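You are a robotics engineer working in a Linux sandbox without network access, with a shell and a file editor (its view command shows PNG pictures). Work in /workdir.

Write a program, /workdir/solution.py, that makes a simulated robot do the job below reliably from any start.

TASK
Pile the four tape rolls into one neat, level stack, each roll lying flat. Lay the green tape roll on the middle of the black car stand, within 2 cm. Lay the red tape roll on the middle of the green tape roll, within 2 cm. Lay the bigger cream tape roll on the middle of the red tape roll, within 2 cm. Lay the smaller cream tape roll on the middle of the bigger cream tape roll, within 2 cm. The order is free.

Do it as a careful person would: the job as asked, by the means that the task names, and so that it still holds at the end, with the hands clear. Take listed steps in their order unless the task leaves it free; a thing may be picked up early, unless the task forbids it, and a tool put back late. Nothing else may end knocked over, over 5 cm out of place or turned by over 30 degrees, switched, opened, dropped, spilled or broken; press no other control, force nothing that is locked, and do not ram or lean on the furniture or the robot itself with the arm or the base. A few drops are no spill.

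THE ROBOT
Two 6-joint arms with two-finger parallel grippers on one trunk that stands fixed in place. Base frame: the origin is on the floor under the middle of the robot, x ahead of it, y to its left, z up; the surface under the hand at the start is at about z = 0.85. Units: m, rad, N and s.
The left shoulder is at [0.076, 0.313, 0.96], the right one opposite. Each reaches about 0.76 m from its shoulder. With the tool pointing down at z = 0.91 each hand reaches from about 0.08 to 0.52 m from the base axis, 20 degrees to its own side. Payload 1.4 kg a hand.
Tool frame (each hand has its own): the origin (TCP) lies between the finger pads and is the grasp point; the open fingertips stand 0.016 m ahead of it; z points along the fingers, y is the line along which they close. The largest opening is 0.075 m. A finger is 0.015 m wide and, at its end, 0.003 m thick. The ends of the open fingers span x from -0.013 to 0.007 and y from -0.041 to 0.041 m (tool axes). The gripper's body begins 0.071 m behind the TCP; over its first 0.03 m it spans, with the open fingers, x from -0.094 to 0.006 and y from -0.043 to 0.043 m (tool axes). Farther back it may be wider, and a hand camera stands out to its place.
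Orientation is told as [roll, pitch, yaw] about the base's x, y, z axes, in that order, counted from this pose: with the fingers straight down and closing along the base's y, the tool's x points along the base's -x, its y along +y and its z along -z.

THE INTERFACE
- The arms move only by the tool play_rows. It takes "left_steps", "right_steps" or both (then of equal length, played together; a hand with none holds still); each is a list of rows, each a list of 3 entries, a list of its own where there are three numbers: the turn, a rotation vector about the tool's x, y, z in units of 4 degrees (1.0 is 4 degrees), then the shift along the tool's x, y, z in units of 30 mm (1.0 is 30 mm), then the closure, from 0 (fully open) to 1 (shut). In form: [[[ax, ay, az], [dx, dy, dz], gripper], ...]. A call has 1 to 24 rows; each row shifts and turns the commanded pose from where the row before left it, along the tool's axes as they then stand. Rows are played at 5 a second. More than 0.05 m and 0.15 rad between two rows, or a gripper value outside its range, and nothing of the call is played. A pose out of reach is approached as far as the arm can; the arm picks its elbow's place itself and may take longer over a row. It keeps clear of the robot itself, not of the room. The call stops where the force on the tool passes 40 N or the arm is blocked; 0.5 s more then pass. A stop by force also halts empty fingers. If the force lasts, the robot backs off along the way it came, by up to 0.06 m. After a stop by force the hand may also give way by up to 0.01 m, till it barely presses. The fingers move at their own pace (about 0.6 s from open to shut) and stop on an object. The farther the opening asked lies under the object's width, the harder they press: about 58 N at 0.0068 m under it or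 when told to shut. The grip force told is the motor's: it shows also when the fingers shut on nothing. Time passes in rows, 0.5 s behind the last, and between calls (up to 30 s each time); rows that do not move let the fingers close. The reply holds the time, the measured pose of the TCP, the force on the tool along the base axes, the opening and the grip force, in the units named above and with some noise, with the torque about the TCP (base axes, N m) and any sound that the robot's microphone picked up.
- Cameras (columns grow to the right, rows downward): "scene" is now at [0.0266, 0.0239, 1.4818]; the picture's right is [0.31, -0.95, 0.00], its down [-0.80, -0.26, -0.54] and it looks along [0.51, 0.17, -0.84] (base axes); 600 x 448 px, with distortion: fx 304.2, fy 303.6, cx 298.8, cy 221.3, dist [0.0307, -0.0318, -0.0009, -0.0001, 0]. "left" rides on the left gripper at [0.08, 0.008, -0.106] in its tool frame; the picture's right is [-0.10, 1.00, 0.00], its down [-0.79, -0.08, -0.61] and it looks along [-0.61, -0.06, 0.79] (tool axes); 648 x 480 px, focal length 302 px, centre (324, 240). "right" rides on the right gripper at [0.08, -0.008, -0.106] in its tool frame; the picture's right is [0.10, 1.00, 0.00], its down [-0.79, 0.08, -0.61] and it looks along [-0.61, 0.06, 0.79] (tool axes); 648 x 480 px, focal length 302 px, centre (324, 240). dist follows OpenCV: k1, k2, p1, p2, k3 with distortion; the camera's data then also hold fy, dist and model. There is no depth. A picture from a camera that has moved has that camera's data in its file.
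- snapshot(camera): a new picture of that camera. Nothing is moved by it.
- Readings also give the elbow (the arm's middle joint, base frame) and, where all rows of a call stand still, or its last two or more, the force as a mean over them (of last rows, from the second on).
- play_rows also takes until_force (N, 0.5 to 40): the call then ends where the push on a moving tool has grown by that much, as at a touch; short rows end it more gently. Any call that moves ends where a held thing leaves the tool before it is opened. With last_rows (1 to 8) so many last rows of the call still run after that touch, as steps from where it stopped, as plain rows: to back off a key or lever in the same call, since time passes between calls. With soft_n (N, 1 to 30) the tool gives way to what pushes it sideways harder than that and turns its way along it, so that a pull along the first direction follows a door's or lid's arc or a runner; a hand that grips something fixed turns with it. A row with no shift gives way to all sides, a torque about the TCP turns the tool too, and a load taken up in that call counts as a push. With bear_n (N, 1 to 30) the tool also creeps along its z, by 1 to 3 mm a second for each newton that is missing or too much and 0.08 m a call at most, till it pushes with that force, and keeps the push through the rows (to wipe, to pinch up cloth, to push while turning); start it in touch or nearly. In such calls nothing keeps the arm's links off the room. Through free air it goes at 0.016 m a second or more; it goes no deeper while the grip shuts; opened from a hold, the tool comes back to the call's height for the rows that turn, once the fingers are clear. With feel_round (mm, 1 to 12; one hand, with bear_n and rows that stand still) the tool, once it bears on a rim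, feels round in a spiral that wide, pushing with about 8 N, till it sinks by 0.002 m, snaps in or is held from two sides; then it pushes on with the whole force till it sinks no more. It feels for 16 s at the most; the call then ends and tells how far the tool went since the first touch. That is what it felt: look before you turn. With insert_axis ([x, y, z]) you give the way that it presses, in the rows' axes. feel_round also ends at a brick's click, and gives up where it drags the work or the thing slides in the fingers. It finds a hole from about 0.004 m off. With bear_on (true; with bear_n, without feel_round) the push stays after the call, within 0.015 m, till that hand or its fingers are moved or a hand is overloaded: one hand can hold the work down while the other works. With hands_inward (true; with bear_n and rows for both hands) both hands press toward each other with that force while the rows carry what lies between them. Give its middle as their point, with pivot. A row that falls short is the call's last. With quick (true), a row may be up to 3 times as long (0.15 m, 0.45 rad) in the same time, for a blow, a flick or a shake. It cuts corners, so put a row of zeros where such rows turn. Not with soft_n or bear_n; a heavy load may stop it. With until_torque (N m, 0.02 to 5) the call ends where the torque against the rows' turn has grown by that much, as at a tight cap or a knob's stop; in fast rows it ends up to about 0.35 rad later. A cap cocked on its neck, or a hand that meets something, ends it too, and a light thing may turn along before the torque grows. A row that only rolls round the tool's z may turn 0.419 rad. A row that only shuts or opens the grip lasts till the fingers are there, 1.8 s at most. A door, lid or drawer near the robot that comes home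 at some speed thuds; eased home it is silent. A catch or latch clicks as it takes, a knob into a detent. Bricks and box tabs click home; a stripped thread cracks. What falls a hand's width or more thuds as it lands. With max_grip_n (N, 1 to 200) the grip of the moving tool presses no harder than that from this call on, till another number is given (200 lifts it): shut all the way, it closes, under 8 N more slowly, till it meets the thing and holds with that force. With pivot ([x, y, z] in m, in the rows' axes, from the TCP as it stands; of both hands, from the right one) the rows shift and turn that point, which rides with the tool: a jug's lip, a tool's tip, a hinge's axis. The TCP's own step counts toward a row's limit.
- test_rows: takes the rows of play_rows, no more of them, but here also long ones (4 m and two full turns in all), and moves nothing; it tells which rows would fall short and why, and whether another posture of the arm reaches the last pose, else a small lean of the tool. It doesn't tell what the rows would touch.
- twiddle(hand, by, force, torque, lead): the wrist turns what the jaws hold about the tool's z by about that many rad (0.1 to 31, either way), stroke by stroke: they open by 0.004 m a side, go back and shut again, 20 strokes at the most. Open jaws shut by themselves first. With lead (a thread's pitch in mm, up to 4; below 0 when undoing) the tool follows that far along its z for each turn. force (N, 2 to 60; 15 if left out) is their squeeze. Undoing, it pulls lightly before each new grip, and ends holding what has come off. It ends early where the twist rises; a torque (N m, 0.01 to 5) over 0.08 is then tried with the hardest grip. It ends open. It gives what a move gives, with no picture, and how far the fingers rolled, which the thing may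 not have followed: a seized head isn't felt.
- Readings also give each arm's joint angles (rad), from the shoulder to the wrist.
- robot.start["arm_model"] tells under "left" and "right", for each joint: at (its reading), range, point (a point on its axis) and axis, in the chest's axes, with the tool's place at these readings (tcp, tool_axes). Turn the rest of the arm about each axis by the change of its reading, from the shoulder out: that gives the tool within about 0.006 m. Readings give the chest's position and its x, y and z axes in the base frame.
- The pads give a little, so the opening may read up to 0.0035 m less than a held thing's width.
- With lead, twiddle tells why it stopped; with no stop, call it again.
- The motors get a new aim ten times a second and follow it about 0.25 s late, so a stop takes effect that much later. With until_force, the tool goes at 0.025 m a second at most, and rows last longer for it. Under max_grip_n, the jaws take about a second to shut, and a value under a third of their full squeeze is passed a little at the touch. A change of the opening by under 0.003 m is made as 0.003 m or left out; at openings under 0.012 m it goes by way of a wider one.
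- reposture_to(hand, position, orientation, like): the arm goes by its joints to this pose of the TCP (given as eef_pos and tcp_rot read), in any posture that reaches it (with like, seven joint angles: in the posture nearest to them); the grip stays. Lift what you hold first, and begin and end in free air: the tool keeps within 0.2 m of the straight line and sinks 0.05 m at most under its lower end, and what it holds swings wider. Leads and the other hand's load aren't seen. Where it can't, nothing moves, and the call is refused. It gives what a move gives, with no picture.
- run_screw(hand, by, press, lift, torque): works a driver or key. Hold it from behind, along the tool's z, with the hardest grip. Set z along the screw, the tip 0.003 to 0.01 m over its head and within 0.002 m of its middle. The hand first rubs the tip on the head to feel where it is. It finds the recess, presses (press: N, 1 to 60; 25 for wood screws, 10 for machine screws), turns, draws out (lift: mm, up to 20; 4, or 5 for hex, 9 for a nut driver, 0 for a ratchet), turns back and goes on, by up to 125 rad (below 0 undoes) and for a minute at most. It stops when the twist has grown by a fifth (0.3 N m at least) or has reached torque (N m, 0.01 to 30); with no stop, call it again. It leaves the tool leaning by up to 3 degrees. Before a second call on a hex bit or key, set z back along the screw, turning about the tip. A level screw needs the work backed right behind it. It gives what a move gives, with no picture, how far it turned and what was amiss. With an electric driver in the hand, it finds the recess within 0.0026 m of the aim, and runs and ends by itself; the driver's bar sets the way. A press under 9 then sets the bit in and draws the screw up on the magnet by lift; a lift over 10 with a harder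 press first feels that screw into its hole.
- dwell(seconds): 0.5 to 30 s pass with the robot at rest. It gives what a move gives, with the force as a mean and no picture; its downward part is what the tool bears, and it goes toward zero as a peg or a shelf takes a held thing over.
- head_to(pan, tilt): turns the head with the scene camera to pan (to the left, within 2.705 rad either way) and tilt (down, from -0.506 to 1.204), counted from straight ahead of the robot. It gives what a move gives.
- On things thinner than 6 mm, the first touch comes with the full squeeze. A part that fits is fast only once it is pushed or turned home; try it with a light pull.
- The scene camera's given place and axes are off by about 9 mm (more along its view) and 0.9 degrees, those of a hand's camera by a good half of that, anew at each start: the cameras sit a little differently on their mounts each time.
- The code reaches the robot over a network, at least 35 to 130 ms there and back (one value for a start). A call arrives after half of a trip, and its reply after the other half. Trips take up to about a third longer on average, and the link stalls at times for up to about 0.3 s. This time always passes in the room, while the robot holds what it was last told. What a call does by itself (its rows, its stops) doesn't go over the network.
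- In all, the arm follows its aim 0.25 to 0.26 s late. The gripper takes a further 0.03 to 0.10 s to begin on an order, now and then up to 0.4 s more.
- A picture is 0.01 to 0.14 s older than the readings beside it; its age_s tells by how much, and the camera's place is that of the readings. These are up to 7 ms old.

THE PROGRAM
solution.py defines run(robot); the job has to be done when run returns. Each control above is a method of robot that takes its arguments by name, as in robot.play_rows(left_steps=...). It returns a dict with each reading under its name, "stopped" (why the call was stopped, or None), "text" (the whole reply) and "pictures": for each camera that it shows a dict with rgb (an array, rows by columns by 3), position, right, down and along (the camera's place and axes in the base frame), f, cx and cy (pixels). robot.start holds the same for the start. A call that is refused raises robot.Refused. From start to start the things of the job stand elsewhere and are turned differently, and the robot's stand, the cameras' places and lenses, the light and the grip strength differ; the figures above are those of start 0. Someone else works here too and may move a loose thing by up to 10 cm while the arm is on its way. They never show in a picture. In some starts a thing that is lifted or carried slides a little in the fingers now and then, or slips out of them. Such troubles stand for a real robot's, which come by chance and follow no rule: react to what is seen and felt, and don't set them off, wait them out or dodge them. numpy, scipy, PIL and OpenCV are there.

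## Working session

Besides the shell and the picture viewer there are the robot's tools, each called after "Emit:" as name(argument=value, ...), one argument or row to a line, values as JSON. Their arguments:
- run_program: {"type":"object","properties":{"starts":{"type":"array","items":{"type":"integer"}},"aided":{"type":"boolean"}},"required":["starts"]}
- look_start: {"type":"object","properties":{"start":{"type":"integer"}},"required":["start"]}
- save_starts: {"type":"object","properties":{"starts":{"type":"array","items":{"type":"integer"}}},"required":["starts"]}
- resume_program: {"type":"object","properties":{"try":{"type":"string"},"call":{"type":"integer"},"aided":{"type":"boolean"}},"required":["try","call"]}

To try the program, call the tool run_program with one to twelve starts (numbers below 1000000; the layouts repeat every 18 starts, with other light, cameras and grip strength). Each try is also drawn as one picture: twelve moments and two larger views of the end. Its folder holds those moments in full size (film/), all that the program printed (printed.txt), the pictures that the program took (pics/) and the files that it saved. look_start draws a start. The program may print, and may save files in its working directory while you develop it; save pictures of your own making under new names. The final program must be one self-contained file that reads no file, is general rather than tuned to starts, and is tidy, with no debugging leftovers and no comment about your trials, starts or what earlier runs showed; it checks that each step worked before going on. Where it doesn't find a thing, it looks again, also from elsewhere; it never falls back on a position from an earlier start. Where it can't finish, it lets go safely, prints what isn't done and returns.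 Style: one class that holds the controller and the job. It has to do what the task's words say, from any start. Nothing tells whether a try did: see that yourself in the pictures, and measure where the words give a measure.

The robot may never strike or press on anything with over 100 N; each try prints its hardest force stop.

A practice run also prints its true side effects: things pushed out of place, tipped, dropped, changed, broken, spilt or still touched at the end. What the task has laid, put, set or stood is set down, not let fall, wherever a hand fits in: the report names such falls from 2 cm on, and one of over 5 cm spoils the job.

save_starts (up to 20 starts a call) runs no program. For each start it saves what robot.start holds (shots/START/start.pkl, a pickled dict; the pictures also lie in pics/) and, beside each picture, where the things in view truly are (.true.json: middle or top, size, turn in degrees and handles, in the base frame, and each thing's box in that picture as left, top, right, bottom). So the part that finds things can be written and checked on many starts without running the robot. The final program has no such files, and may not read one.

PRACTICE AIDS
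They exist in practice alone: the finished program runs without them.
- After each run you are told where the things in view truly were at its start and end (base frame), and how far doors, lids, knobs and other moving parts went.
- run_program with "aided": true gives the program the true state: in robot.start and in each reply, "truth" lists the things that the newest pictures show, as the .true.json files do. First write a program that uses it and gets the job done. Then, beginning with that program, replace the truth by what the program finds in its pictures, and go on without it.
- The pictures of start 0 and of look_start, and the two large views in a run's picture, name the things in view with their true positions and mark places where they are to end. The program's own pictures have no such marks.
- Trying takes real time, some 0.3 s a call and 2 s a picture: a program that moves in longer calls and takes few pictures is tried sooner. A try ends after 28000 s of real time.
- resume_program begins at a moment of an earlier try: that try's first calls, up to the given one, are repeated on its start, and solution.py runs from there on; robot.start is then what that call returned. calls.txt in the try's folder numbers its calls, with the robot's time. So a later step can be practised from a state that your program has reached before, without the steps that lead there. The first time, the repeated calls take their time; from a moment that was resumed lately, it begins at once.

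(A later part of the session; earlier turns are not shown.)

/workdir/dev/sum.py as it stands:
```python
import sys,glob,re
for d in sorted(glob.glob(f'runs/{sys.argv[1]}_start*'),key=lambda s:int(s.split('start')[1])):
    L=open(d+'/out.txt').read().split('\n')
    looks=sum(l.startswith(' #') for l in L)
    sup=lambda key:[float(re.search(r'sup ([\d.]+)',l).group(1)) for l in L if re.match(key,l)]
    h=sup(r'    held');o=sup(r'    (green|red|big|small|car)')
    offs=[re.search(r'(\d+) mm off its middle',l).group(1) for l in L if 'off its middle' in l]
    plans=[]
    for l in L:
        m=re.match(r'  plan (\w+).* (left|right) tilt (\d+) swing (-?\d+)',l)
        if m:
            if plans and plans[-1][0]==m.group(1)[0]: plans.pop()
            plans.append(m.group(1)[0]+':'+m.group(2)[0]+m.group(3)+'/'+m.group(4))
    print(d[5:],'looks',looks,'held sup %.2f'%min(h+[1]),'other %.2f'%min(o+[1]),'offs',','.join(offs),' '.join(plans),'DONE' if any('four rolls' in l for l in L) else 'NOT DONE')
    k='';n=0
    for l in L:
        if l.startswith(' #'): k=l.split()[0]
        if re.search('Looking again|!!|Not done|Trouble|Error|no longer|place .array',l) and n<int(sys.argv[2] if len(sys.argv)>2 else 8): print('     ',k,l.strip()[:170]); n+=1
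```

Emit:
run_program(
  starts=[1,2,5,6,7,9,10,11,15,16],
  aided=true,
)

```text
start 1: the program ran to its end; ended at 243 s after 205 calls; force stops 0; side effects: none; picture: runs/011_start1/film.png
truly, at the start (base frame, m): insulating tape middle [0.378, 0.114, 0.859], turned -102.0 degrees; car stand middle [0.4, -0.109, 0.876], turned -130.0 degrees; insulating tape middle [0.529, 0.133, 0.859], turned 45.0 degrees; masking tape roll middle [0.599, 0.04, 0.864], turned -129.0 degrees; lining tape roll middle [0.58, -0.059, 0.856], turned 85.0 degrees; M3 by 10 screw middle [0.563, -0.235, 0.852], turned 40.0 degrees; spare shock absorber middle [0.663, 0.391, 0.856], turned -23.0 degrees; spare wheel middle [0.565, 0.535, 0.863], turned -50.0 degrees; front left wheel middle [0.687, -0.352, 0.88], turned to -0.0 degrees (shut 0.0, open 360.0); suspension arm middle [0.714, -0.328, 0.874], turned to -0.0 degrees (shut 0.0, open 7.0); spare wheel middle [0.645, 0.5, 0.863], turned 30.0 degrees; M3 by 8 screw middle [0.636, 0.028, 0.852], turned 70.0 degrees; steering knuckle middle [0.768, -0.253, 0.881], turned to 0.0 degrees (shut 0.0, open 16.0); front right wheel middle [0.773, -0.248, 0.88], turned to 0.0 degrees (shut 0.0, open 360.0); M3 by 12 screw middle [0.655, -0.001, 0.852], turned -15.0 degrees; pickup wheel middle [0.743, -0.094, 0.878], turned to -0.0 degrees (shut 0.0, open 360.0)
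truly, at the end (base frame, m): insulating tape middle [0.401, -0.105, 0.911], turned -124.0 degrees; car stand middle [0.4, -0.109, 0.876], turned -130.0 degrees; insulating tape middle [0.403, -0.107, 0.93], turned 15.0 degrees; masking tape roll middle [0.404, -0.107, 0.954], turned -153.0 degrees; lining tape roll middle [0.405, -0.109, 0.974], turned 64.0 degrees; spare wheel middle [0.565, 0.535, 0.863], turned -50.0 degrees; spare shock absorber middle [0.604, 0.438, 0.856], turned -78.0 degrees; M3 by 10 screw middle [0.563, -0.235, 0.852], turned 40.0 degrees; spare wheel middle [0.55, 0.625, 0.863], turned -90.0 degrees; spare wheel middle [0.645, 0.5, 0.863], turned 30.0 degrees; spare shock absorber middle [0.663, 0.391, 0.856], turned -23.0 degrees; spare wheel middle [0.638, 0.605, 0.863], turned -10.0 degrees; front left wheel middle [0.687, -0.352, 0.88], turned to -0.0 degrees (shut 0.0, open 360.0); steering knuckle middle [0.692, -0.347, 0.881], turned to 0.0 degrees (shut 0.0, open 16.0)
truly, parts that move: front left wheel turns from 0 (shut) to 360 (open) degrees: -0 at the start, -0 to -0 on the way, -0 at the end; suspension arm turns from 0 (shut) to 7 (open) degrees: -0 at the start, -0 to -0 on the way, -0 at the end; steering knuckle turns from 0 (shut) to 16 (open) degrees: 0 at the start, 0 to 0 on the way, 0 at the end; front right wheel turns from 0 (shut) to 360 (open) degrees: 0 at the start, 0 to 0 on the way, 0 at the end; pickup wheel turns from 0 (shut) to 360 (open) degrees: -0 at the start, -0 to -0 on the way, -0 at the end; pickup wheel turns from 0 (shut) to 360 (open) degrees: -0 at the start, -0 to -0 on the way, -0 at the end; pickup wheel turns from 0 (shut) to 360 (open) degrees: -0 at the start, -0 to -0 on the way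, -0 at the end; steering knuckle turns from 0 (shut) to 16 (open) degrees: 0 at the start, 0 to 0 on the way, 0 at the end

start 2: the program ran to its end; ended at 246 s after 190 calls; force stops 0; side effects: none; picture: runs/011_start2/film.png
truly, at the start (base frame, m): insulating tape middle [0.417, 0.166, 0.859], turned 71.0 degrees; car stand middle [0.455, 0.006, 0.876], turned 166.0 degrees; insulating tape middle [0.515, 0.193, 0.859], turned -80.0 degrees; masking tape roll middle [0.623, -0.03, 0.864], turned -3.0 degrees; lining tape roll middle [0.599, -0.116, 0.856], turned 48.0 degrees; front left wheel middle [0.737, -0.352, 0.88], turned to -0.0 degrees (shut 0.0, open 360.0); suspension arm middle [0.764, -0.328, 0.874], turned to -0.0 degrees (shut 0.0, open 7.0); spare wheel middle [0.615, 0.535, 0.863], turned -50.0 degrees; spare wheel middle [0.6, 0.625, 0.863], turned -90.0 degrees; steering knuckle middle [0.818, -0.253, 0.881], turned to 0.0 degrees (shut 0.0, open 16.0); front right wheel middle [0.823, -0.248, 0.88], turned to 0.0 degrees (shut 0.0, open 360.0); M3 by 12 screw middle [0.705, -0.001, 0.852], turned -15.0 degrees; used cable tie middle [0.631, 0.364, 0.852], turned -70.0 degrees; spare shock absorber middle [0.654, 0.438, 0.856], turned -78.0 degrees; pickup wheel middle [0.793, -0.094, 0.878], turned to -0.0 degrees (shut 0.0, open 360.0)
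truly, at the end (base frame, m): insulating tape middle [0.457, 0.003, 0.911], turned 40.0 degrees; car stand middle [0.455, 0.006, 0.876], turned 166.0 degrees; insulating tape middle [0.457, 0.003, 0.93], turned -104.0 degrees; masking tape roll middle [0.457, 0.002, 0.954], turned -3.0 degrees; lining tape roll middle [0.457, 0.002, 0.974], turned 67.0 degrees; spare wheel middle [0.615, 0.535, 0.863], turned -50.0 degrees; spare shock absorber middle [0.654, 0.438, 0.856], turned -78.0 degrees; spare wheel middle [0.6, 0.625, 0.863], turned -90.0 degrees
truly, parts that move: front left wheel turns from 0 (shut) to 360 (open) degrees: -0 at the start, -0 to -0 on the way, -0 at the end; suspension arm turns from 0 (shut) to 7 (open) degrees: -0 at the start, -0 to -0 on the way, -0 at the end; steering knuckle turns from 0 (shut) to 16 (open) degrees: 0 at the start, 0 to 0 on the way, 0 at the end; front right wheel turns from 0 (shut) to 360 (open) degrees: 0 at the start, 0 to 0 on the way, 0 at the end; pickup wheel turns from 0 (shut) to 360 (open) degrees: -0 at the start, -0 to -0 on the way, -0 at the end; pickup wheel turns from 0 (shut) to 360 (open) degrees: -0 at the start, -0 to -0 on the way, -0 at the end; pickup wheel turns from 0 (shut) to 360 (open) degrees: -0 at the start, -0 to -0 on the way, -0 at the end; steering knuckle turns from 0 (shut) to 16 (open) degrees: 0 at the start, 0 to 0 on the way, 0 at the end

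start 5: the program ran to its end; ended at 213 s after 184 calls; force stops 0; side effects: none; picture: runs/011_start5/film.png
truly, at the start (base frame, m): insulating tape middle [0.381, 0.04, 0.859], turned 130.0 degrees; car stand middle [0.378, -0.099, 0.876], turned 79.0 degrees; insulating tape middle [0.598, 0.076, 0.859], turned 172.0 degrees; masking tape roll middle [0.636, -0.102, 0.864], turned 112.0 degrees; lining tape roll middle [0.643, -0.173, 0.856], turned 72.0 degrees; used cable tie middle [0.631, 0.314, 0.852], turned -70.0 degrees; spare wheel middle [0.615, 0.485, 0.863], turned -50.0 degrees; spare shock absorber middle [0.654, 0.388, 0.856], turned -78.0 degrees; used cable tie middle [0.661, 0.302, 0.852], turned -20.0 degrees; spare wheel middle [0.6, 0.575, 0.863], turned -90.0 degrees; spare shock absorber middle [0.713, 0.341, 0.856], turned -23.0 degrees; spare wheel middle [0.695, 0.45, 0.863], turned 30.0 degrees
truly, at the end (base frame, m): insulating tape middle [0.378, -0.096, 0.911], turned 112.0 degrees; car stand middle [0.378, -0.099, 0.876], turned 80.0 degrees; insulating tape middle [0.38, -0.101, 0.93], turned 144.0 degrees; masking tape roll middle [0.382, -0.101, 0.954], turned 126.0 degrees; lining tape roll middle [0.382, -0.102, 0.974], turned 93.0 degrees; spare wheel middle [0.615, 0.485, 0.863], turned -50.0 degrees; spare wheel middle [0.6, 0.575, 0.863], turned -90.0 degrees; spare shock absorber middle [0.654, 0.388, 0.856], turned -78.0 degrees
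truly, parts that move: pickup wheel turns from 0 (shut) to 360 (open) degrees: -0 at the start, -0 to -0 on the way, -0 at the end; pickup wheel turns from 0 (shut) to 360 (open) degrees: -0 at the start, -0 to -0 on the way, -0 at the end; pickup wheel turns from 0 (shut) to 360 (open) degrees: -0 at the start, -0 to -0 on the way, -0 at the end; front right wheel turns from 0 (shut) to 360 (open) degrees: 0 at the start, 0 to 0 on the way, 0 at the end; steering knuckle turns from 0 (shut) to 16 (open) degrees: 0 at the start, 0 to 0 on the way, 0 at the end; suspension arm turns from 0 (shut) to 7 (open) degrees: -0 at the start, -0 to -0 on the way, -0 at the end; front left wheel turns from 0 (shut) to 360 (open) degrees: -0 at the start, -0 to -0 on the way, -0 at the end; suspension arm turns from 0 (shut) to 7 (open) degrees: -0 at the start, -0 to -0 on the way, -0 at the end

start 6: the program ran to its end; ended at 885 s after 586 calls; force stops 0; side effects: none; picture: runs/011_start6/film.png
truly, at the start (base frame, m): insulating tape middle [0.384, 0.059, 0.859], turned -174.0 degrees; car stand middle [0.338, -0.126, 0.876], turned 144.0 degrees; insulating tape middle [0.527, 0.082, 0.859], turned 162.0 degrees; masking tape roll middle [0.622, 0.022, 0.864], turned 115.0 degrees; lining tape roll middle [0.686, -0.151, 0.856], turned 156.0 degrees; used cable tie middle [0.581, 0.313, 0.852], turned -70.0 degrees; spare shock absorber middle [0.605, 0.387, 0.856], turned -78.0 degrees; used cable tie middle [0.611, 0.302, 0.852], turned -20.0 degrees; used cable tie middle [0.641, 0.292, 0.852], turned 30.0 degrees; spare shock absorber middle [0.663, 0.341, 0.856], turned -23.0 degrees; spare wheel middle [0.55, 0.575, 0.863],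 turned -90.0 degrees; spare wheel middle [0.645, 0.45, 0.863], turned 30.0 degrees
truly, at the end (base frame, m): insulating tape middle [0.342, -0.121, 0.911], turned 170.0 degrees; car stand middle [0.338, -0.126, 0.876], turned 144.0 degrees; insulating tape middle [0.345, -0.123, 0.93], turned 131.0 degrees; masking tape roll middle [0.348, -0.122, 0.954], turned 87.0 degrees; lining tape roll middle [0.351, -0.12, 0.974], turned 174.0 degrees; spare wheel middle [0.565, 0.485, 0.863], turned -50.0 degrees; spare wheel middle [0.55, 0.575, 0.863], turned -90.0 degrees; spare shock absorber middle [0.605, 0.387, 0.856], turned -78.0 degrees; spare wheel middle [0.645, 0.45, 0.863], turned 30.0 degrees; spare wheel middle [0.638, 0.555, 0.863], turned -10.0 degrees; front left wheel middle [0.687, -0.402, 0.88], turned to -0.0 degrees (shut 0.0, open 360.0); used cable tie middle [0.641, 0.292, 0.852], turned 30.0 degrees; spare shock absorber middle [0.663, 0.341, 0.856], turned -23.0 degrees
truly, parts that move: front left wheel turns from 0 (shut) to 360 (open) degrees: -0 at the start, -0 to -0 on the way, -0 at the end; pickup wheel turns from 0 (shut) to 360 (open) degrees: -0 at the start, -0 to -0 on the way, -0 at the end; suspension arm turns from 0 (shut) to 7 (open) degrees: -0 at the start, -0 to -0 on the way, -0 at the end; steering knuckle turns from 0 (shut) to 16 (open) degrees: 0 at the start, 0 to 0 on the way, 0 at the end; front right wheel turns from 0 (shut) to 360 (open) degrees: 0 at the start, 0 to 0 on the way, 0 at the end; servo lead turns from 0 (shut) to 50 (open) degrees: -0 at the start, -0 to -0 on the way, 0 at the end; pickup wheel turns from 0 (shut) to 360 (open) degrees: -0 at the start, -0 to -0 on the way, -0 at the end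; battery strap turns from 180 (shut) to 0 (open) degrees: -0 at the start, -0 to -0 on the way, -0 at the end

start 7: the program ran to its end; ended at 311 s after 252 calls; force stops 0; side effects: none; picture: runs/011_start7/film.png
truly, at the start (base frame, m): insulating tape middle [0.444, 0.179, 0.859], turned -178.0 degrees; car stand middle [0.494, -0.036, 0.876], turned 83.0 degrees; insulating tape middle [0.586, 0.223, 0.859], turned -22.0 degrees; masking tape roll middle [0.681, 0.149, 0.864], turned 70.0 degrees; lining tape roll middle [0.646, -0.06, 0.856], turned -42.0 degrees; front left wheel middle [0.737, -0.302, 0.88], turned to -0.0 degrees (shut 0.0, open 360.0); steering knuckle middle [0.742, -0.297, 0.881], turned to 0.0 degrees (shut 0.0, open 16.0); suspension arm middle [0.764, -0.278, 0.874], turned to -0.0 degrees (shut 0.0, open 7.0); servo lead middle [0.771, -0.363, 0.861], turned to -0.0 degrees (shut 0.0, open 50.0); suspension arm middle [0.805, -0.229, 0.874], turned to -0.0 degrees (shut 0.0, open 7.0); steering knuckle middle [0.818, -0.203, 0.881], turned to 0.0 degrees (shut 0.0, open 16.0); front right wheel middle [0.823, -0.198, 0.88], turned to 0.0 degrees (shut 0.0, open 360.0)
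truly, at the end (base frame, m): insulating tape middle [0.495, -0.037, 0.911], turned 162.0 degrees; car stand middle [0.494, -0.036, 0.876], turned 83.0 degrees; insulating tape middle [0.496, -0.037, 0.93], turned -52.0 degrees; masking tape roll middle [0.495, -0.037, 0.954], turned 44.0 degrees; lining tape roll middle [0.496, -0.037, 0.974], turned -60.0 degrees; spare wheel middle [0.615, 0.585, 0.863], turned -50.0 degrees; spare shock absorber middle [0.654, 0.488, 0.856], turned -78.0 degrees; spare wheel middle [0.6, 0.675, 0.863], turned -90.0 degrees
truly, parts that move: front left wheel turns from 0 (shut) to 360 (open) degrees: -0 at the start, -0 to -0 on the way, -0 at the end; steering knuckle turns from 0 (shut) to 16 (open) degrees: 0 at the start, 0 to 0 on the way, 0 at the end; suspension arm turns from 0 (shut) to 7 (open) degrees: -0 at the start, -0 to -0 on the way, -0 at the end; servo lead turns from 0 (shut) to 50 (open) degrees: -0 at the start, -0 to -0 on the way, -0 at the end; suspension arm turns from 0 (shut) to 7 (open) degrees: -0 at the start, -0 to -0 on the way, -0 at the end; steering knuckle turns from 0 (shut) to 16 (open) degrees: 0 at the start, 0 to 0 on the way, 0 at the end; front right wheel turns from 0 (shut) to 360 (open) degrees: 0 at the start, 0 to 0 on the way, 0 at the end; pickup wheel turns from 0 (shut) to 360 (open) degrees: -0 at the start, -0 to -0 on the way, -0 at the end

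start 9: the program ran to its end; ended at 301 s after 199 calls; force stops 0; side effects: none; picture: runs/011_start9/film.png
truly, at the start (base frame, m): insulating tape middle [0.33, 0.12, 0.859], turned -51.0 degrees; car stand middle [0.382, -0.134, 0.876], turned 100.0 degrees; insulating tape middle [0.517, 0.11, 0.859], turned 158.0 degrees; masking tape roll middle [0.659, -0.07, 0.864], turned -41.0 degrees; lining tape roll middle [0.594, -0.012, 0.856], turned 176.0 degrees; M3 by 10 screw middle [0.563, -0.235, 0.852], turned 40.0 degrees; used cable tie middle [0.581, 0.364, 0.852], turned -70.0 degrees; M3 by 8 screw middle [0.576, -0.218, 0.852], turned -70.0 degrees; spare shock absorber middle [0.663, 0.391, 0.856], turned -23.0 degrees; spare wheel middle [0.565, 0.535, 0.863], turned -50.0 degrees; front left wheel middle [0.687, -0.352, 0.88], turned to -0.0 degrees (shut 0.0, open 360.0); suspension arm middle [0.714, -0.328, 0.874], turned to -0.0 degrees (shut 0.0, open 7.0); spare wheel middle [0.645, 0.5, 0.863], turned 30.0 degrees; spare wheel middle [0.55, 0.625, 0.863], turned -90.0 degrees; M3 by 8 screw middle [0.636, 0.028, 0.852], turned 70.0 degrees; steering knuckle middle [0.768, -0.253, 0.881], turned to 0.0 degrees (shut 0.0, open 16.0)
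truly, at the end (base frame, m): insulating tape middle [0.383, -0.134, 0.911], turned -80.0 degrees; car stand middle [0.382, -0.134, 0.876], turned 100.0 degrees; insulating tape middle [0.382, -0.132, 0.93], turned 127.0 degrees; masking tape roll middle [0.383, -0.133, 0.954], turned -35.0 degrees; lining tape roll middle [0.385, -0.134, 0.974], turned 155.0 degrees; spare wheel middle [0.565, 0.535, 0.863], turned -50.0 degrees; spare shock absorber middle [0.604, 0.438, 0.856], turned -78.0 degrees; spare wheel middle [0.55, 0.625, 0.863], turned -90.0 degrees; M3 by 10 screw middle [0.563, -0.235, 0.852], turned 40.0 degrees; M3 by 8 screw middle [0.576, -0.218, 0.852], turned -70.0 degrees; spare wheel middle [0.645, 0.5, 0.863], turned 30.0 degrees; spare shock absorber middle [0.663, 0.391, 0.856], turned -23.0 degrees; spare wheel middle [0.638, 0.605, 0.863], turned -10.0 degrees; front left wheel middle [0.687, -0.352, 0.88], turned to -0.0 degrees (shut 0.0, open 360.0)
truly, parts that move: front left wheel turns from 0 (shut) to 360 (open) degrees: -0 at the start, -0 to -0 on the way, -0 at the end; suspension arm turns from 0 (shut) to 7 (open) degrees: -0 at the start, -0 to -0 on the way, -0 at the end; steering knuckle turns from 0 (shut) to 16 (open) degrees: 0 at the start, 0 to 0 on the way, 0 at the end; front right wheel turns from 0 (shut) to 360 (open) degrees: 0 at the start, 0 to 0 on the way, 0 at the end; pickup wheel turns from 0 (shut) to 360 (open) degrees: -0 at the start, -0 to -0 on the way, -0 at the end; pickup wheel turns from 0 (shut) to 360 (open) degrees: -0 at the start, -0 to -0 on the way, -0 at the end; pickup wheel turns from 0 (shut) to 360 (open) degrees: -0 at the start, -0 to -0 on the way, -0 at the end; suspension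 arm turns from 0 (shut) to 7 (open) degrees: -0 at the start, -0 to -0 on the way, -0 at the end

start 10: the program ran to its end; ended at 248 s after 154 calls; force stops 0; side effects: none; picture: runs/011_start10/film.png
truly, at the start (base frame, m): insulating tape middle [0.372, 0.03, 0.859], turned -93.0 degrees; car stand middle [0.435, -0.178, 0.876], turned 71.0 degrees; insulating tape middle [0.576, 0.098, 0.859], turned -79.0 degrees; masking tape roll middle [0.598, -0.026, 0.864], turned 110.0 degrees; lining tape roll middle [0.649, -0.17, 0.856], turned -131.0 degrees; used cable tie middle [0.631, 0.313, 0.852], turned -70.0 degrees; spare shock absorber middle [0.655, 0.387, 0.856], turned -78.0 degrees; used cable tie middle [0.661, 0.302, 0.852], turned -20.0 degrees; spare wheel middle [0.6, 0.575, 0.863], turned -90.0 degrees; spare shock absorber middle [0.713, 0.341, 0.856], turned -23.0 degrees
truly, at the end (base frame, m): insulating tape middle [0.437, -0.178, 0.911], turned -116.0 degrees; car stand middle [0.435, -0.178, 0.876], turned 71.0 degrees; insulating tape middle [0.438, -0.178, 0.93], turned -109.0 degrees; masking tape roll middle [0.438, -0.178, 0.954], turned 115.0 degrees; lining tape roll middle [0.438, -0.179, 0.974], turned -137.0 degrees; spare wheel middle [0.615, 0.485, 0.863], turned -50.0 degrees; spare wheel middle [0.6, 0.575, 0.863], turned -90.0 degrees; M3 by 10 screw middle [0.613, -0.286, 0.852], turned 40.0 degrees; spare shock absorber middle [0.655, 0.387, 0.856], turned -78.0 degrees
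truly, parts that move: pickup wheel turns from 0 (shut) to 360 (open) degrees: -0 at the start, -0 to -0 on the way, -0 at the end; front left wheel turns from 0 (shut) to 360 (open) degrees: -0 at the start, -0 to -0 on the way, -0 at the end; suspension arm turns from 0 (shut) to 7 (open) degrees: -0 at the start, -0 to -0 on the way, -0 at the end; suspension arm turns from 0 (shut) to 7 (open) degrees: -0 at the start, -0 to -0 on the way, -0 at the end; front right wheel turns from 0 (shut) to 360 (open) degrees: 0 at the start, 0 to 0 on the way, 0 at the end; pickup wheel turns from 0 (shut) to 360 (open) degrees: -0 at the start, -0 to -0 on the way, -0 at the end; pickup wheel turns from 0 (shut) to 360 (open) degrees: -0 at the start, -0 to -0 on the way, -0 at the end; suspension arm turns from 0 (shut) to 7 (open) degrees: -0 at the start, -0 to -0 on the way, -0 at the end

start 11: the program ran to its end; ended at 262 s after 181 calls; force stops 0; side effects: none; picture: runs/011_start11/film.png
truly, at the start (base frame, m): insulating tape middle [0.385, 0.1, 0.859], turned 23.0 degrees; car stand middle [0.495, -0.162, 0.876], turned 168.0 degrees; insulating tape middle [0.568, 0.132, 0.859], turned -95.0 degrees; masking tape roll middle [0.6, -0.071, 0.864], turned 174.0 degrees; lining tape roll middle [0.618, -0.003, 0.856], turned -82.0 degrees; used cable tie middle [0.631, 0.313, 0.852], turned -70.0 degrees; spare shock absorber middle [0.655, 0.387, 0.856], turned -78.0 degrees; used cable tie middle [0.661, 0.302, 0.852], turned -20.0 degrees; spare shock absorber middle [0.713, 0.341, 0.856], turned -23.0 degrees
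truly, at the end (base frame, m): insulating tape middle [0.497, -0.165, 0.911], turned -10.0 degrees; car stand middle [0.495, -0.162, 0.876], turned 168.0 degrees; insulating tape middle [0.499, -0.166, 0.93], turned -124.0 degrees; masking tape roll middle [0.501, -0.166, 0.954], turned -167.0 degrees; lining tape roll middle [0.499, -0.167, 0.974], turned -82.0 degrees; spare wheel middle [0.615, 0.485, 0.863], turned -50.0 degrees; spare wheel middle [0.6, 0.575, 0.863], turned -90.0 degrees; spare shock absorber middle [0.655, 0.387, 0.856], turned -78.0 degrees
truly, parts that move: pickup wheel turns from 0 (shut) to 360 (open) degrees: -0 at the start, -0 to -0 on the way, -0 at the end; front left wheel turns from 0 (shut) to 360 (open) degrees: -0 at the start, -0 to -0 on the way, -0 at the end; suspension arm turns from 0 (shut) to 7 (open) degrees: -0 at the start, -0 to -0 on the way, -0 at the end; suspension arm turns from 0 (shut) to 7 (open) degrees: -0 at the start, -0 to -0 on the way, -0 at the end; front right wheel turns from 0 (shut) to 360 (open) degrees: 0 at the start, 0 to 0 on the way, 0 at the end; steering knuckle turns from 0 (shut) to 16 (open) degrees: 0 at the start, 0 to 0 on the way, 0 at the end; gyro gain dial turns from 0 (shut) to 220 (open) degrees: 110 at the start, 110 to 110 on the way, 110 at the end; pickup wheel turns from 0 (shut) to 360 (open) degrees: -0 at the start, -0 to -0 on the way, -0 at the end

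start 15: the program ran to its end; ended at 1237 s after 720 calls; force stops 0; side effects: none; picture: runs/011_start15/film.png
truly, at the start (base frame, m): insulating tape middle [0.363, 0.072, 0.859], turned -155.0 degrees; car stand middle [0.412, -0.06, 0.876], turned -61.0 degrees; insulating tape middle [0.546, 0.194, 0.859], turned 142.0 degrees; masking tape roll middle [0.658, 0.044, 0.864], turned 62.0 degrees; lining tape roll middle [0.693, -0.134, 0.856], turned -12.0 degrees; M3 by 10 screw middle [0.563, -0.285, 0.852], turned 40.0 degrees; M3 by 8 screw middle [0.576, -0.268, 0.852], turned -70.0 degrees; front left wheel middle [0.687, -0.402, 0.88], turned to -0.0 degrees (shut 0.0, open 360.0); steering knuckle middle [0.692, -0.397, 0.881], turned to 0.0 degrees (shut 0.0, open 16.0); suspension arm middle [0.714, -0.378, 0.874], turned to -0.0 degrees (shut 0.0, open 7.0); suspension arm middle [0.755, -0.329, 0.874], turned to -0.0 degrees (shut 0.0, open 7.0); M3 by 12 screw middle [0.655, -0.051, 0.852], turned -15.0 degrees; M3 by 8 screw middle [0.636, -0.022, 0.852], turned 70.0 degrees; steering knuckle middle [0.768, -0.303, 0.881], turned to 0.0 degrees (shut 0.0, open 16.0); front right wheel middle [0.773, -0.298, 0.88], turned to 0.0 degrees (shut 0.0, open 360.0); pickup wheel middle [0.743, -0.144, 0.878], turned to -0.0 degrees (shut 0.0, open 360.0)
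truly, at the end (base frame, m): insulating tape middle [0.414, -0.06, 0.911], turned -162.0 degrees; car stand middle [0.412, -0.06, 0.876], turned -61.0 degrees; insulating tape middle [0.413, -0.061, 0.93], turned 109.0 degrees; masking tape roll middle [0.412, -0.06, 0.954], turned 34.0 degrees; lining tape roll middle [0.693, -0.134, 0.856], turned -12.0 degrees; spare wheel middle [0.565, 0.485, 0.863], turned -50.0 degrees; spare wheel middle [0.55, 0.575, 0.863], turned -90.0 degrees; spare shock absorber middle [0.604, 0.388, 0.856], turned -78.0 degrees; spare wheel middle [0.645, 0.45, 0.863], turned 30.0 degrees; spare wheel middle [0.638, 0.555, 0.863], turned -10.0 degrees; spare shock absorber middle [0.663, 0.341, 0.856], turned -23.0 degrees; front left wheel middle [0.687, -0.402, 0.88], turned to -0.0 degrees (shut 0.0, open 360.0)
truly, parts that move: front left wheel turns from 0 (shut) to 360 (open) degrees: -0 at the start, -0 to -0 on the way, -0 at the end; steering knuckle turns from 0 (shut) to 16 (open) degrees: 0 at the start, 0 to 0 on the way, 0 at the end; suspension arm turns from 0 (shut) to 7 (open) degrees: -0 at the start, -0 to -0 on the way, -0 at the end; suspension arm turns from 0 (shut) to 7 (open) degrees: -0 at the start, -0 to -0 on the way, -0 at the end; steering knuckle turns from 0 (shut) to 16 (open) degrees: 0 at the start, 0 to 0 on the way, 0 at the end; front right wheel turns from 0 (shut) to 360 (open) degrees: 0 at the start, 0 to 0 on the way, 0 at the end; pickup wheel turns from 0 (shut) to 360 (open) degrees: -0 at the start, -0 to -0 on the way, -0 at the end; steering knuckle turns from 0 (shut) to 16 (open) degrees: 0 at the start, 0 to 0 on the way, 0 at the end

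start 16: the program ran to its end; ended at 250 s after 194 calls; force stops 0; side effects: none; picture: runs/011_start16/film.png
truly, at the start (base frame, m): insulating tape middle [0.407, 0.128, 0.859], turned -65.0 degrees; car stand middle [0.368, -0.057, 0.876], turned 163.0 degrees; insulating tape middle [0.534, 0.178, 0.859], turned -1.0 degrees; masking tape roll middle [0.556, 0.042, 0.864], turned -83.0 degrees; lining tape roll middle [0.657, -0.161, 0.856], turned 58.0 degrees; used cable tie middle [0.581, 0.363, 0.852], turned -70.0 degrees; used cable tie middle [0.611, 0.352, 0.852], turned -20.0 degrees; spare shock absorber middle [0.605, 0.437, 0.856], turned -78.0 degrees; spare wheel middle [0.565, 0.535, 0.863], turned -50.0 degrees; used cable tie middle [0.641, 0.342, 0.852], turned 30.0 degrees; spare shock absorber middle [0.663, 0.391, 0.856], turned -23.0 degrees; spare wheel middle [0.645, 0.5, 0.863], turned 30.0 degrees; spare wheel middle [0.55, 0.625, 0.863], turned -90.0 degrees
truly, at the end (base frame, m): insulating tape middle [0.371, -0.058, 0.911], turned -87.0 degrees; car stand middle [0.368, -0.057, 0.876], turned 163.0 degrees; insulating tape middle [0.37, -0.056, 0.93], turned -35.0 degrees; masking tape roll middle [0.368, -0.056, 0.954], turned -104.0 degrees; lining tape roll middle [0.366, -0.057, 0.974], turned 81.0 degrees; spare wheel middle [0.565, 0.535, 0.863], turned -50.0 degrees; spare shock absorber middle [0.605, 0.437, 0.856], turned -78.0 degrees; spare wheel middle [0.55, 0.625, 0.863], turned -90.0 degrees; spare wheel middle [0.645, 0.5, 0.863], turned 30.0 degrees; spare shock absorber middle [0.663, 0.391, 0.856], turned -23.0 degrees; spare wheel middle [0.638, 0.605, 0.863], turned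 -10.0 degrees; front left wheel middle [0.687, -0.352, 0.88], turned to -0.0 degrees (shut 0.0, open 360.0); steering knuckle middle [0.692, -0.347, 0.881], turned to 0.0 degrees (shut 0.0, open 16.0)
truly, parts that move: front left wheel turns from 0 (shut) to 360 (open) degrees: -0 at the start, -0 to -0 on the way, -0 at the end; pickup wheel turns from 0 (shut) to 360 (open) degrees: -0 at the start, -0 to -0 on the way, -0 at the end; steering knuckle turns from 0 (shut) to 16 (open) degrees: 0 at the start, 0 to 0 on the way, 0 at the end; suspension arm turns from 0 (shut) to 7 (open) degrees: -0 at the start, -0 to -0 on the way, -0 at the end; front right wheel turns from 0 (shut) to 360 (open) degrees: 0 at the start, 0 to 0 on the way, 0 at the end; pickup wheel turns from 0 (shut) to 360 (open) degrees: -0 at the start, -0 to -0 on the way, -0 at the end; pickup wheel turns from 0 (shut) to 360 (open) degrees: -0 at the start, -0 to -0 on the way, -0 at the end; bench scale tare button slides from 0 (shut) to 2 (open) mm: -0 at the start, -0 to -0 on the way, -0 at the end
```

```bash
cd /workdir && python3 dev/sum.py 011 12
```

```text
011_start1 looks 60 held sup 0.85 other 0.80 offs 6,1,1,3 g:r24/0 r:l29/0 b:l37/0 s:r33/25 DONE
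011_start2 looks 56 held sup 0.83 other 0.64 offs 3,1,1,1 g:l18/0 r:l24/-0 b:r40/12 s:r29/-0 DONE
      #3 Looking again: the green roll is not where it was.
011_start5 looks 56 held sup 0.83 other 0.82 offs 3,5,1,1 g:r12/0 r:l33/0 b:r40/-0 s:r37/-0 DONE
011_start6 looks 212 held sup 0.63 other 0.64 offs 6,3,2 g:r46/0 r:l24/0 b:l40/0 s:r46/-0 NOT DONE
      #8 Looking again: the car stand is not where it was.
      #56 Looking again: the small cream roll lies 9 mm off its place.
      #58 The big cream roll is no longer in its place.
      #58 The red roll is no longer in its place.
      #58 The green roll is no longer in its place.
      #65 Looking again: the green roll is not to be seen.
      #74 Looking again: the green roll is not to be seen.
      #83 Looking again: the green roll is not to be seen.
      #92 Looking again: the green roll is not to be seen.
      #102 Looking again: the green roll is not to be seen.
      #111 Looking again: the green roll is not to be seen.
      #121 Looking again: the green roll is not to be seen.
011_start7 looks 74 held sup 0.81 other 0.85 offs 2,1,1,0 g:l29/-0 r:r24/0 b:l43/0 s:r46/25 DONE
      #29 Looking again: the red roll lies 7 mm off its place.
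011_start9 looks 58 held sup 0.83 other 0.77 offs 1,1,1,3 g:r12/0 r:l29/-0 b:r43/0 s:l40/0 DONE
011_start10 looks 47 held sup 0.75 other 0.88 offs 2,1,1,2 g:r12/0 r:l40/0 b:r37/-12 s:r37/12 DONE
      #3 Looking again: the green roll is not where it was.
011_start11 looks 52 held sup 0.66 other 0.73 offs 4,2,1,2 g:r18/-0 r:l46/-0 b:r33/-25 s:r43/-12 DONE
011_start15 looks 171 held sup 0.84 other 0.74 offs 1,1,0 g:l18/0 r:l24/0 b:l46/0 s:r46/0 NOT DONE
      #51 Looking again: the small cream roll is not where it was.
      #61 Looking again: the fingers don't get round the small cream roll.
      #71 Looking again: the small cream roll is not where it was.
      #81 Looking again: the fingers don't get round the small cream roll.
      #84 Looking again: the small cream roll is not where it was.
      #93 Looking again: the small cream roll is not where it was.
      #100 Looking again: the small cream roll is not where it was.
      #107 Looking again: the small cream roll is not where it was.
      #110 Looking again: the small cream roll is not where it was.
      #113 Looking again: the small cream roll is not where it was.
      #122 Looking again: the small cream roll is not where it was.
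      #125 Looking again: the small cream roll is not where it was.
011_start16 looks 55 held sup 0.83 other 0.79 offs 3,2,1,2 g:l12/0 r:l18/0 b:l29/-0 s:r37/0 DONE
```

```bash
cd /workdir && for d in runs/011_start*; do echo $d $(stat -c %y $d/out.txt | cut -c12-19) $(stat -c %y $d/v001.jpg | cut -c12-19) $(stat -c %y $d/film.png | cut -c12-19); done; nproc; ls runs/011_start1 | head -20; sed -n 1,12p runs/011_start1/calls.txt | cut -c1-200; grep -n "" runs/011_start6/out.txt | sed -n 1,40p | cut -c1-260
```

```text
runs/011_start1 13:39:22 13:13:49 00:00:00
runs/011_start10 13:40:42 13:15:23 00:00:00
runs/011_start11 13:40:29 13:13:41 00:00:00
runs/011_start15 14:46:45 13:15:34 00:00:00
runs/011_start16 13:43:14 13:17:08 00:00:00
runs/011_start2 13:40:57 13:15:26 00:00:00
runs/011_start5 13:36:34 13:13:43 00:00:00
runs/011_start6 14:24:13 13:15:27 00:00:00
runs/011_start7 13:46:28 13:13:45 00:00:00
runs/011_start9 13:47:17 13:17:29 00:00:00
2
calls.txt
film
film.png
log.pkl
out.txt
pics
plays.pkl
printed.txt
solution.py
v001.jpg
v002.jpg
v003.jpg
v004.jpg
v005.jpg
v006.jpg
v007.jpg
v008.jpg
v009.jpg
v010.jpg
v011.jpg
1 1.7 s play_rows
2 3.9 s play_rows
3 5.5 s play_rows
4 7.6 s play_rows
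5 8.8 s head_to
6 9.9 s dwell
7 10.0 s snapshot
8 13.4 s play_rows
9 18.0 s play_rows
10 18.0 s snapshot
11 20.1 s play_rows
12 20.2 s snapshot
1: #1 call 5 t=8 scene [('i', 0.384, 0.059, 0.859), ('c', 0.338, -0.126, 0.876), ('i', 0.527, 0.082, 0.859), ('m', 0.622, 0.022, 0.864), ('l', 0.686, -0.151, 0.856)]
2:    scene 0 car s [ 0.691 -0.337  0.902] 0.51/0.56 | green [0.371 0.073 0.86 ] 0.80/0.98 | red r [0.515 0.097 0.859] 0.63/0.97 | big c [0.611 0.038 0.864] 0.86/0.93 | small [ 0.676 -0.136  0.856] 0.38/0.90
3:  plan green roll right tilt 46 swing 0
4:  gap 0.075 -> 0.0749 0.0
5: #2 call 8 t=16 right tcp [0.3515 0.0466 0.9455] F [-1.7, -1.8, -0.8] gap 0.0749
6:    green roll: [0.3788 0.0696 0.8649] d [ 7.7 -3.5  5.3] sl 0 sup 0.93 shown 1.00 sc 0.87 lean [ 0.8  2.5 -0.8] mount [ 3.5  2.6 -0.8]
7:  plan green roll right tilt 46 swing 0
8: #3 call 12 t=20 right tcp [0.3759 0.066  0.8996] F [-0.5, -0.1, 1.8] gap 0.0749
9:    green roll: [0.3811 0.0677 0.8661] d [ 2.3 -1.9  1.2] sl 0 sup 0.83 shown 1.00 sc 0.87 lean [ 0.8  2.4 -0.8] 
10: #4 call 16 t=24 right tcp [0.377  0.0638 0.8993] F [1.5, 1.2, 0.6] gap 0.0749
11:    green roll: [0.3808 0.0674 0.8662] d [-0.3 -0.3  0.2] sl 0 sup 0.83 shown 1.00 sc 0.87 lean [ 0.8  2.4 -0.8] 
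12: #5 call 20 t=27 right tcp [0.3769 0.0631 0.902 ] F [-0.4, 0.0, -2.7] gap 0.0749
13:    green roll: [0.381  0.0673 0.8665] d [ 0.2 -0.1  0.3] sl 0 sup 0.81 shown 1.00 sc 0.87 lean [ 0.8  2.4 -0.8] 
14: #6 call 24 t=31 right tcp [0.3778 0.0639 0.8761] F [-0.2, 1.0, 1.7] gap 0.0749
15:    green roll: [0.3802 0.0681 0.866 ] d [-0.8  0.8 -0.5] sl 0 sup 0.69 shown 1.00 sc 0.87 lean [ 0.8  2.3 -0.8] 
16:  gap 0.0 -> 0.0602 19.2
17: #7 call 27 t=35 right tcp [0.3753 0.0614 0.9064] F [0.1, 0.2, -2.6] gap 0.0602
18:    held [0.3779 0.0641 0.8964] in tool [ 4.4 -0.1  9.7] n [-0.73   0.001 -0.684] tilt 1.7 sup 0.63
19:  place (None, np.float64(-0.06300410839350692))
20: #8 call 30 t=42 right tcp [ 0.6675 -0.3348  0.9979] F [-8.8, 0.9, -2.4] gap 0.0602
21:    held [ 0.6704 -0.3351  0.9881] in tool [ 5.2 -0.2  8.8] n [-0.731  0.002 -0.682] tilt 0.1 sup 0.73
22:Looking again: the car stand is not where it was.
23: #9 call 32 t=47 scene [('i', 0.39, -0.302, 0.967), ('c', 0.338, -0.126, 0.876), ('i', 0.527, 0.082, 0.859), ('m', 0.622, 0.022, 0.864), ('l', 0.686, -0.151, 0.856)]
24:    scene 0 car s [ 0.333 -0.118  0.902] 0.59/0.88 | red r [0.523 0.094 0.859] 0.64/0.98 | big c [0.619 0.034 0.864] 0.86/0.90 | small [ 0.684 -0.14   0.856] 0.41/0.87
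25:  place (None, np.float64(0.5877502032182575))
26: #10 call 34 t=52 right tcp [ 0.3101 -0.1355  0.995 ] F [1.9, 1.1, 1.4] gap 0.0602
27:    held [ 0.3128 -0.1336  0.9852] in tool [4.8 0.1 9.2] n [-0.731 -0.001 -0.682] tilt 0.9 sup 0.73
28:    car stand: [ 0.3343 -0.1177  0.9069] d [1.5 0.5 4.9] sl 0 sup 0.96 shown 0.68 sc 0.99 lean [ 0.3  2.2 -0.3] mount [ 3.5  2.6 -1.3]
29: #11 call 39 t=59 right tcp [ 0.333  -0.1189  0.9479] F [0.8, 0.8, 0.8] gap 0.0602
30:    held [ 0.3351 -0.1173  0.9383] in tool [5.2 0.2 8.6] n [-0.728  0.    -0.685] tilt 0.1 sup 0.67
31:    car stand: [ 0.3362 -0.1187  0.9069] d [ 1.9 -1.   0. ] sl 0 sup 0.95 shown 0.71 sc 0.99 lean [ 0.4  2.3 -0.4] 
32: #12 call 43 t=63 right tcp [ 0.3334 -0.1207  0.9293] F [-2.4, -0.9, -0.3] gap 0.0602
33:    held [ 0.3345 -0.1199  0.9196] in tool [6.  0.1 7.7] n [-0.731  0.001 -0.682] tilt 1.2 sup 0.76
34:    car stand: [ 0.3368 -0.1184  0.9066] d [ 0.6  0.3 -0.4] sl 0 sup 0.96 shown 0.77 sc 0.99 lean [ 0.4  2.  -0.4] 
35: #13 call 45 t=64 right tcp [ 0.3362 -0.1184  0.9332] F [-4.3, -2.5, -2.7] gap 0.0602
36:    held [ 0.3379 -0.1172  0.9234] in tool [5.6 0.1 8.2] n [-0.731 -0.001 -0.683] tilt 0.4 sup 0.75
37:    car stand: [ 0.3366 -0.1182  0.9069] d [-0.1  0.2  0.3] sl 0 sup 0.97 shown 0.72 sc 0.99 lean [ 0.4  2.1 -0.4] 
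38: #14 call 47 t=65 right tcp [ 0.3357 -0.1183  0.9331] F [-2.0, -1.1, -2.6] gap 0.0602
39:    held [ 0.3374 -0.1171  0.9234] in tool [5.6 0.1 8.2] n [-0.73  -0.001 -0.683] tilt 0.5 sup 0.75
40:    car stand: [ 0.3364 -0.118   0.907 ] d [-0.3  0.3  0.1] sl 0 sup 0.95 shown 0.72 sc 0.99 lean [ 0.4  2.1 -0.4] 
```

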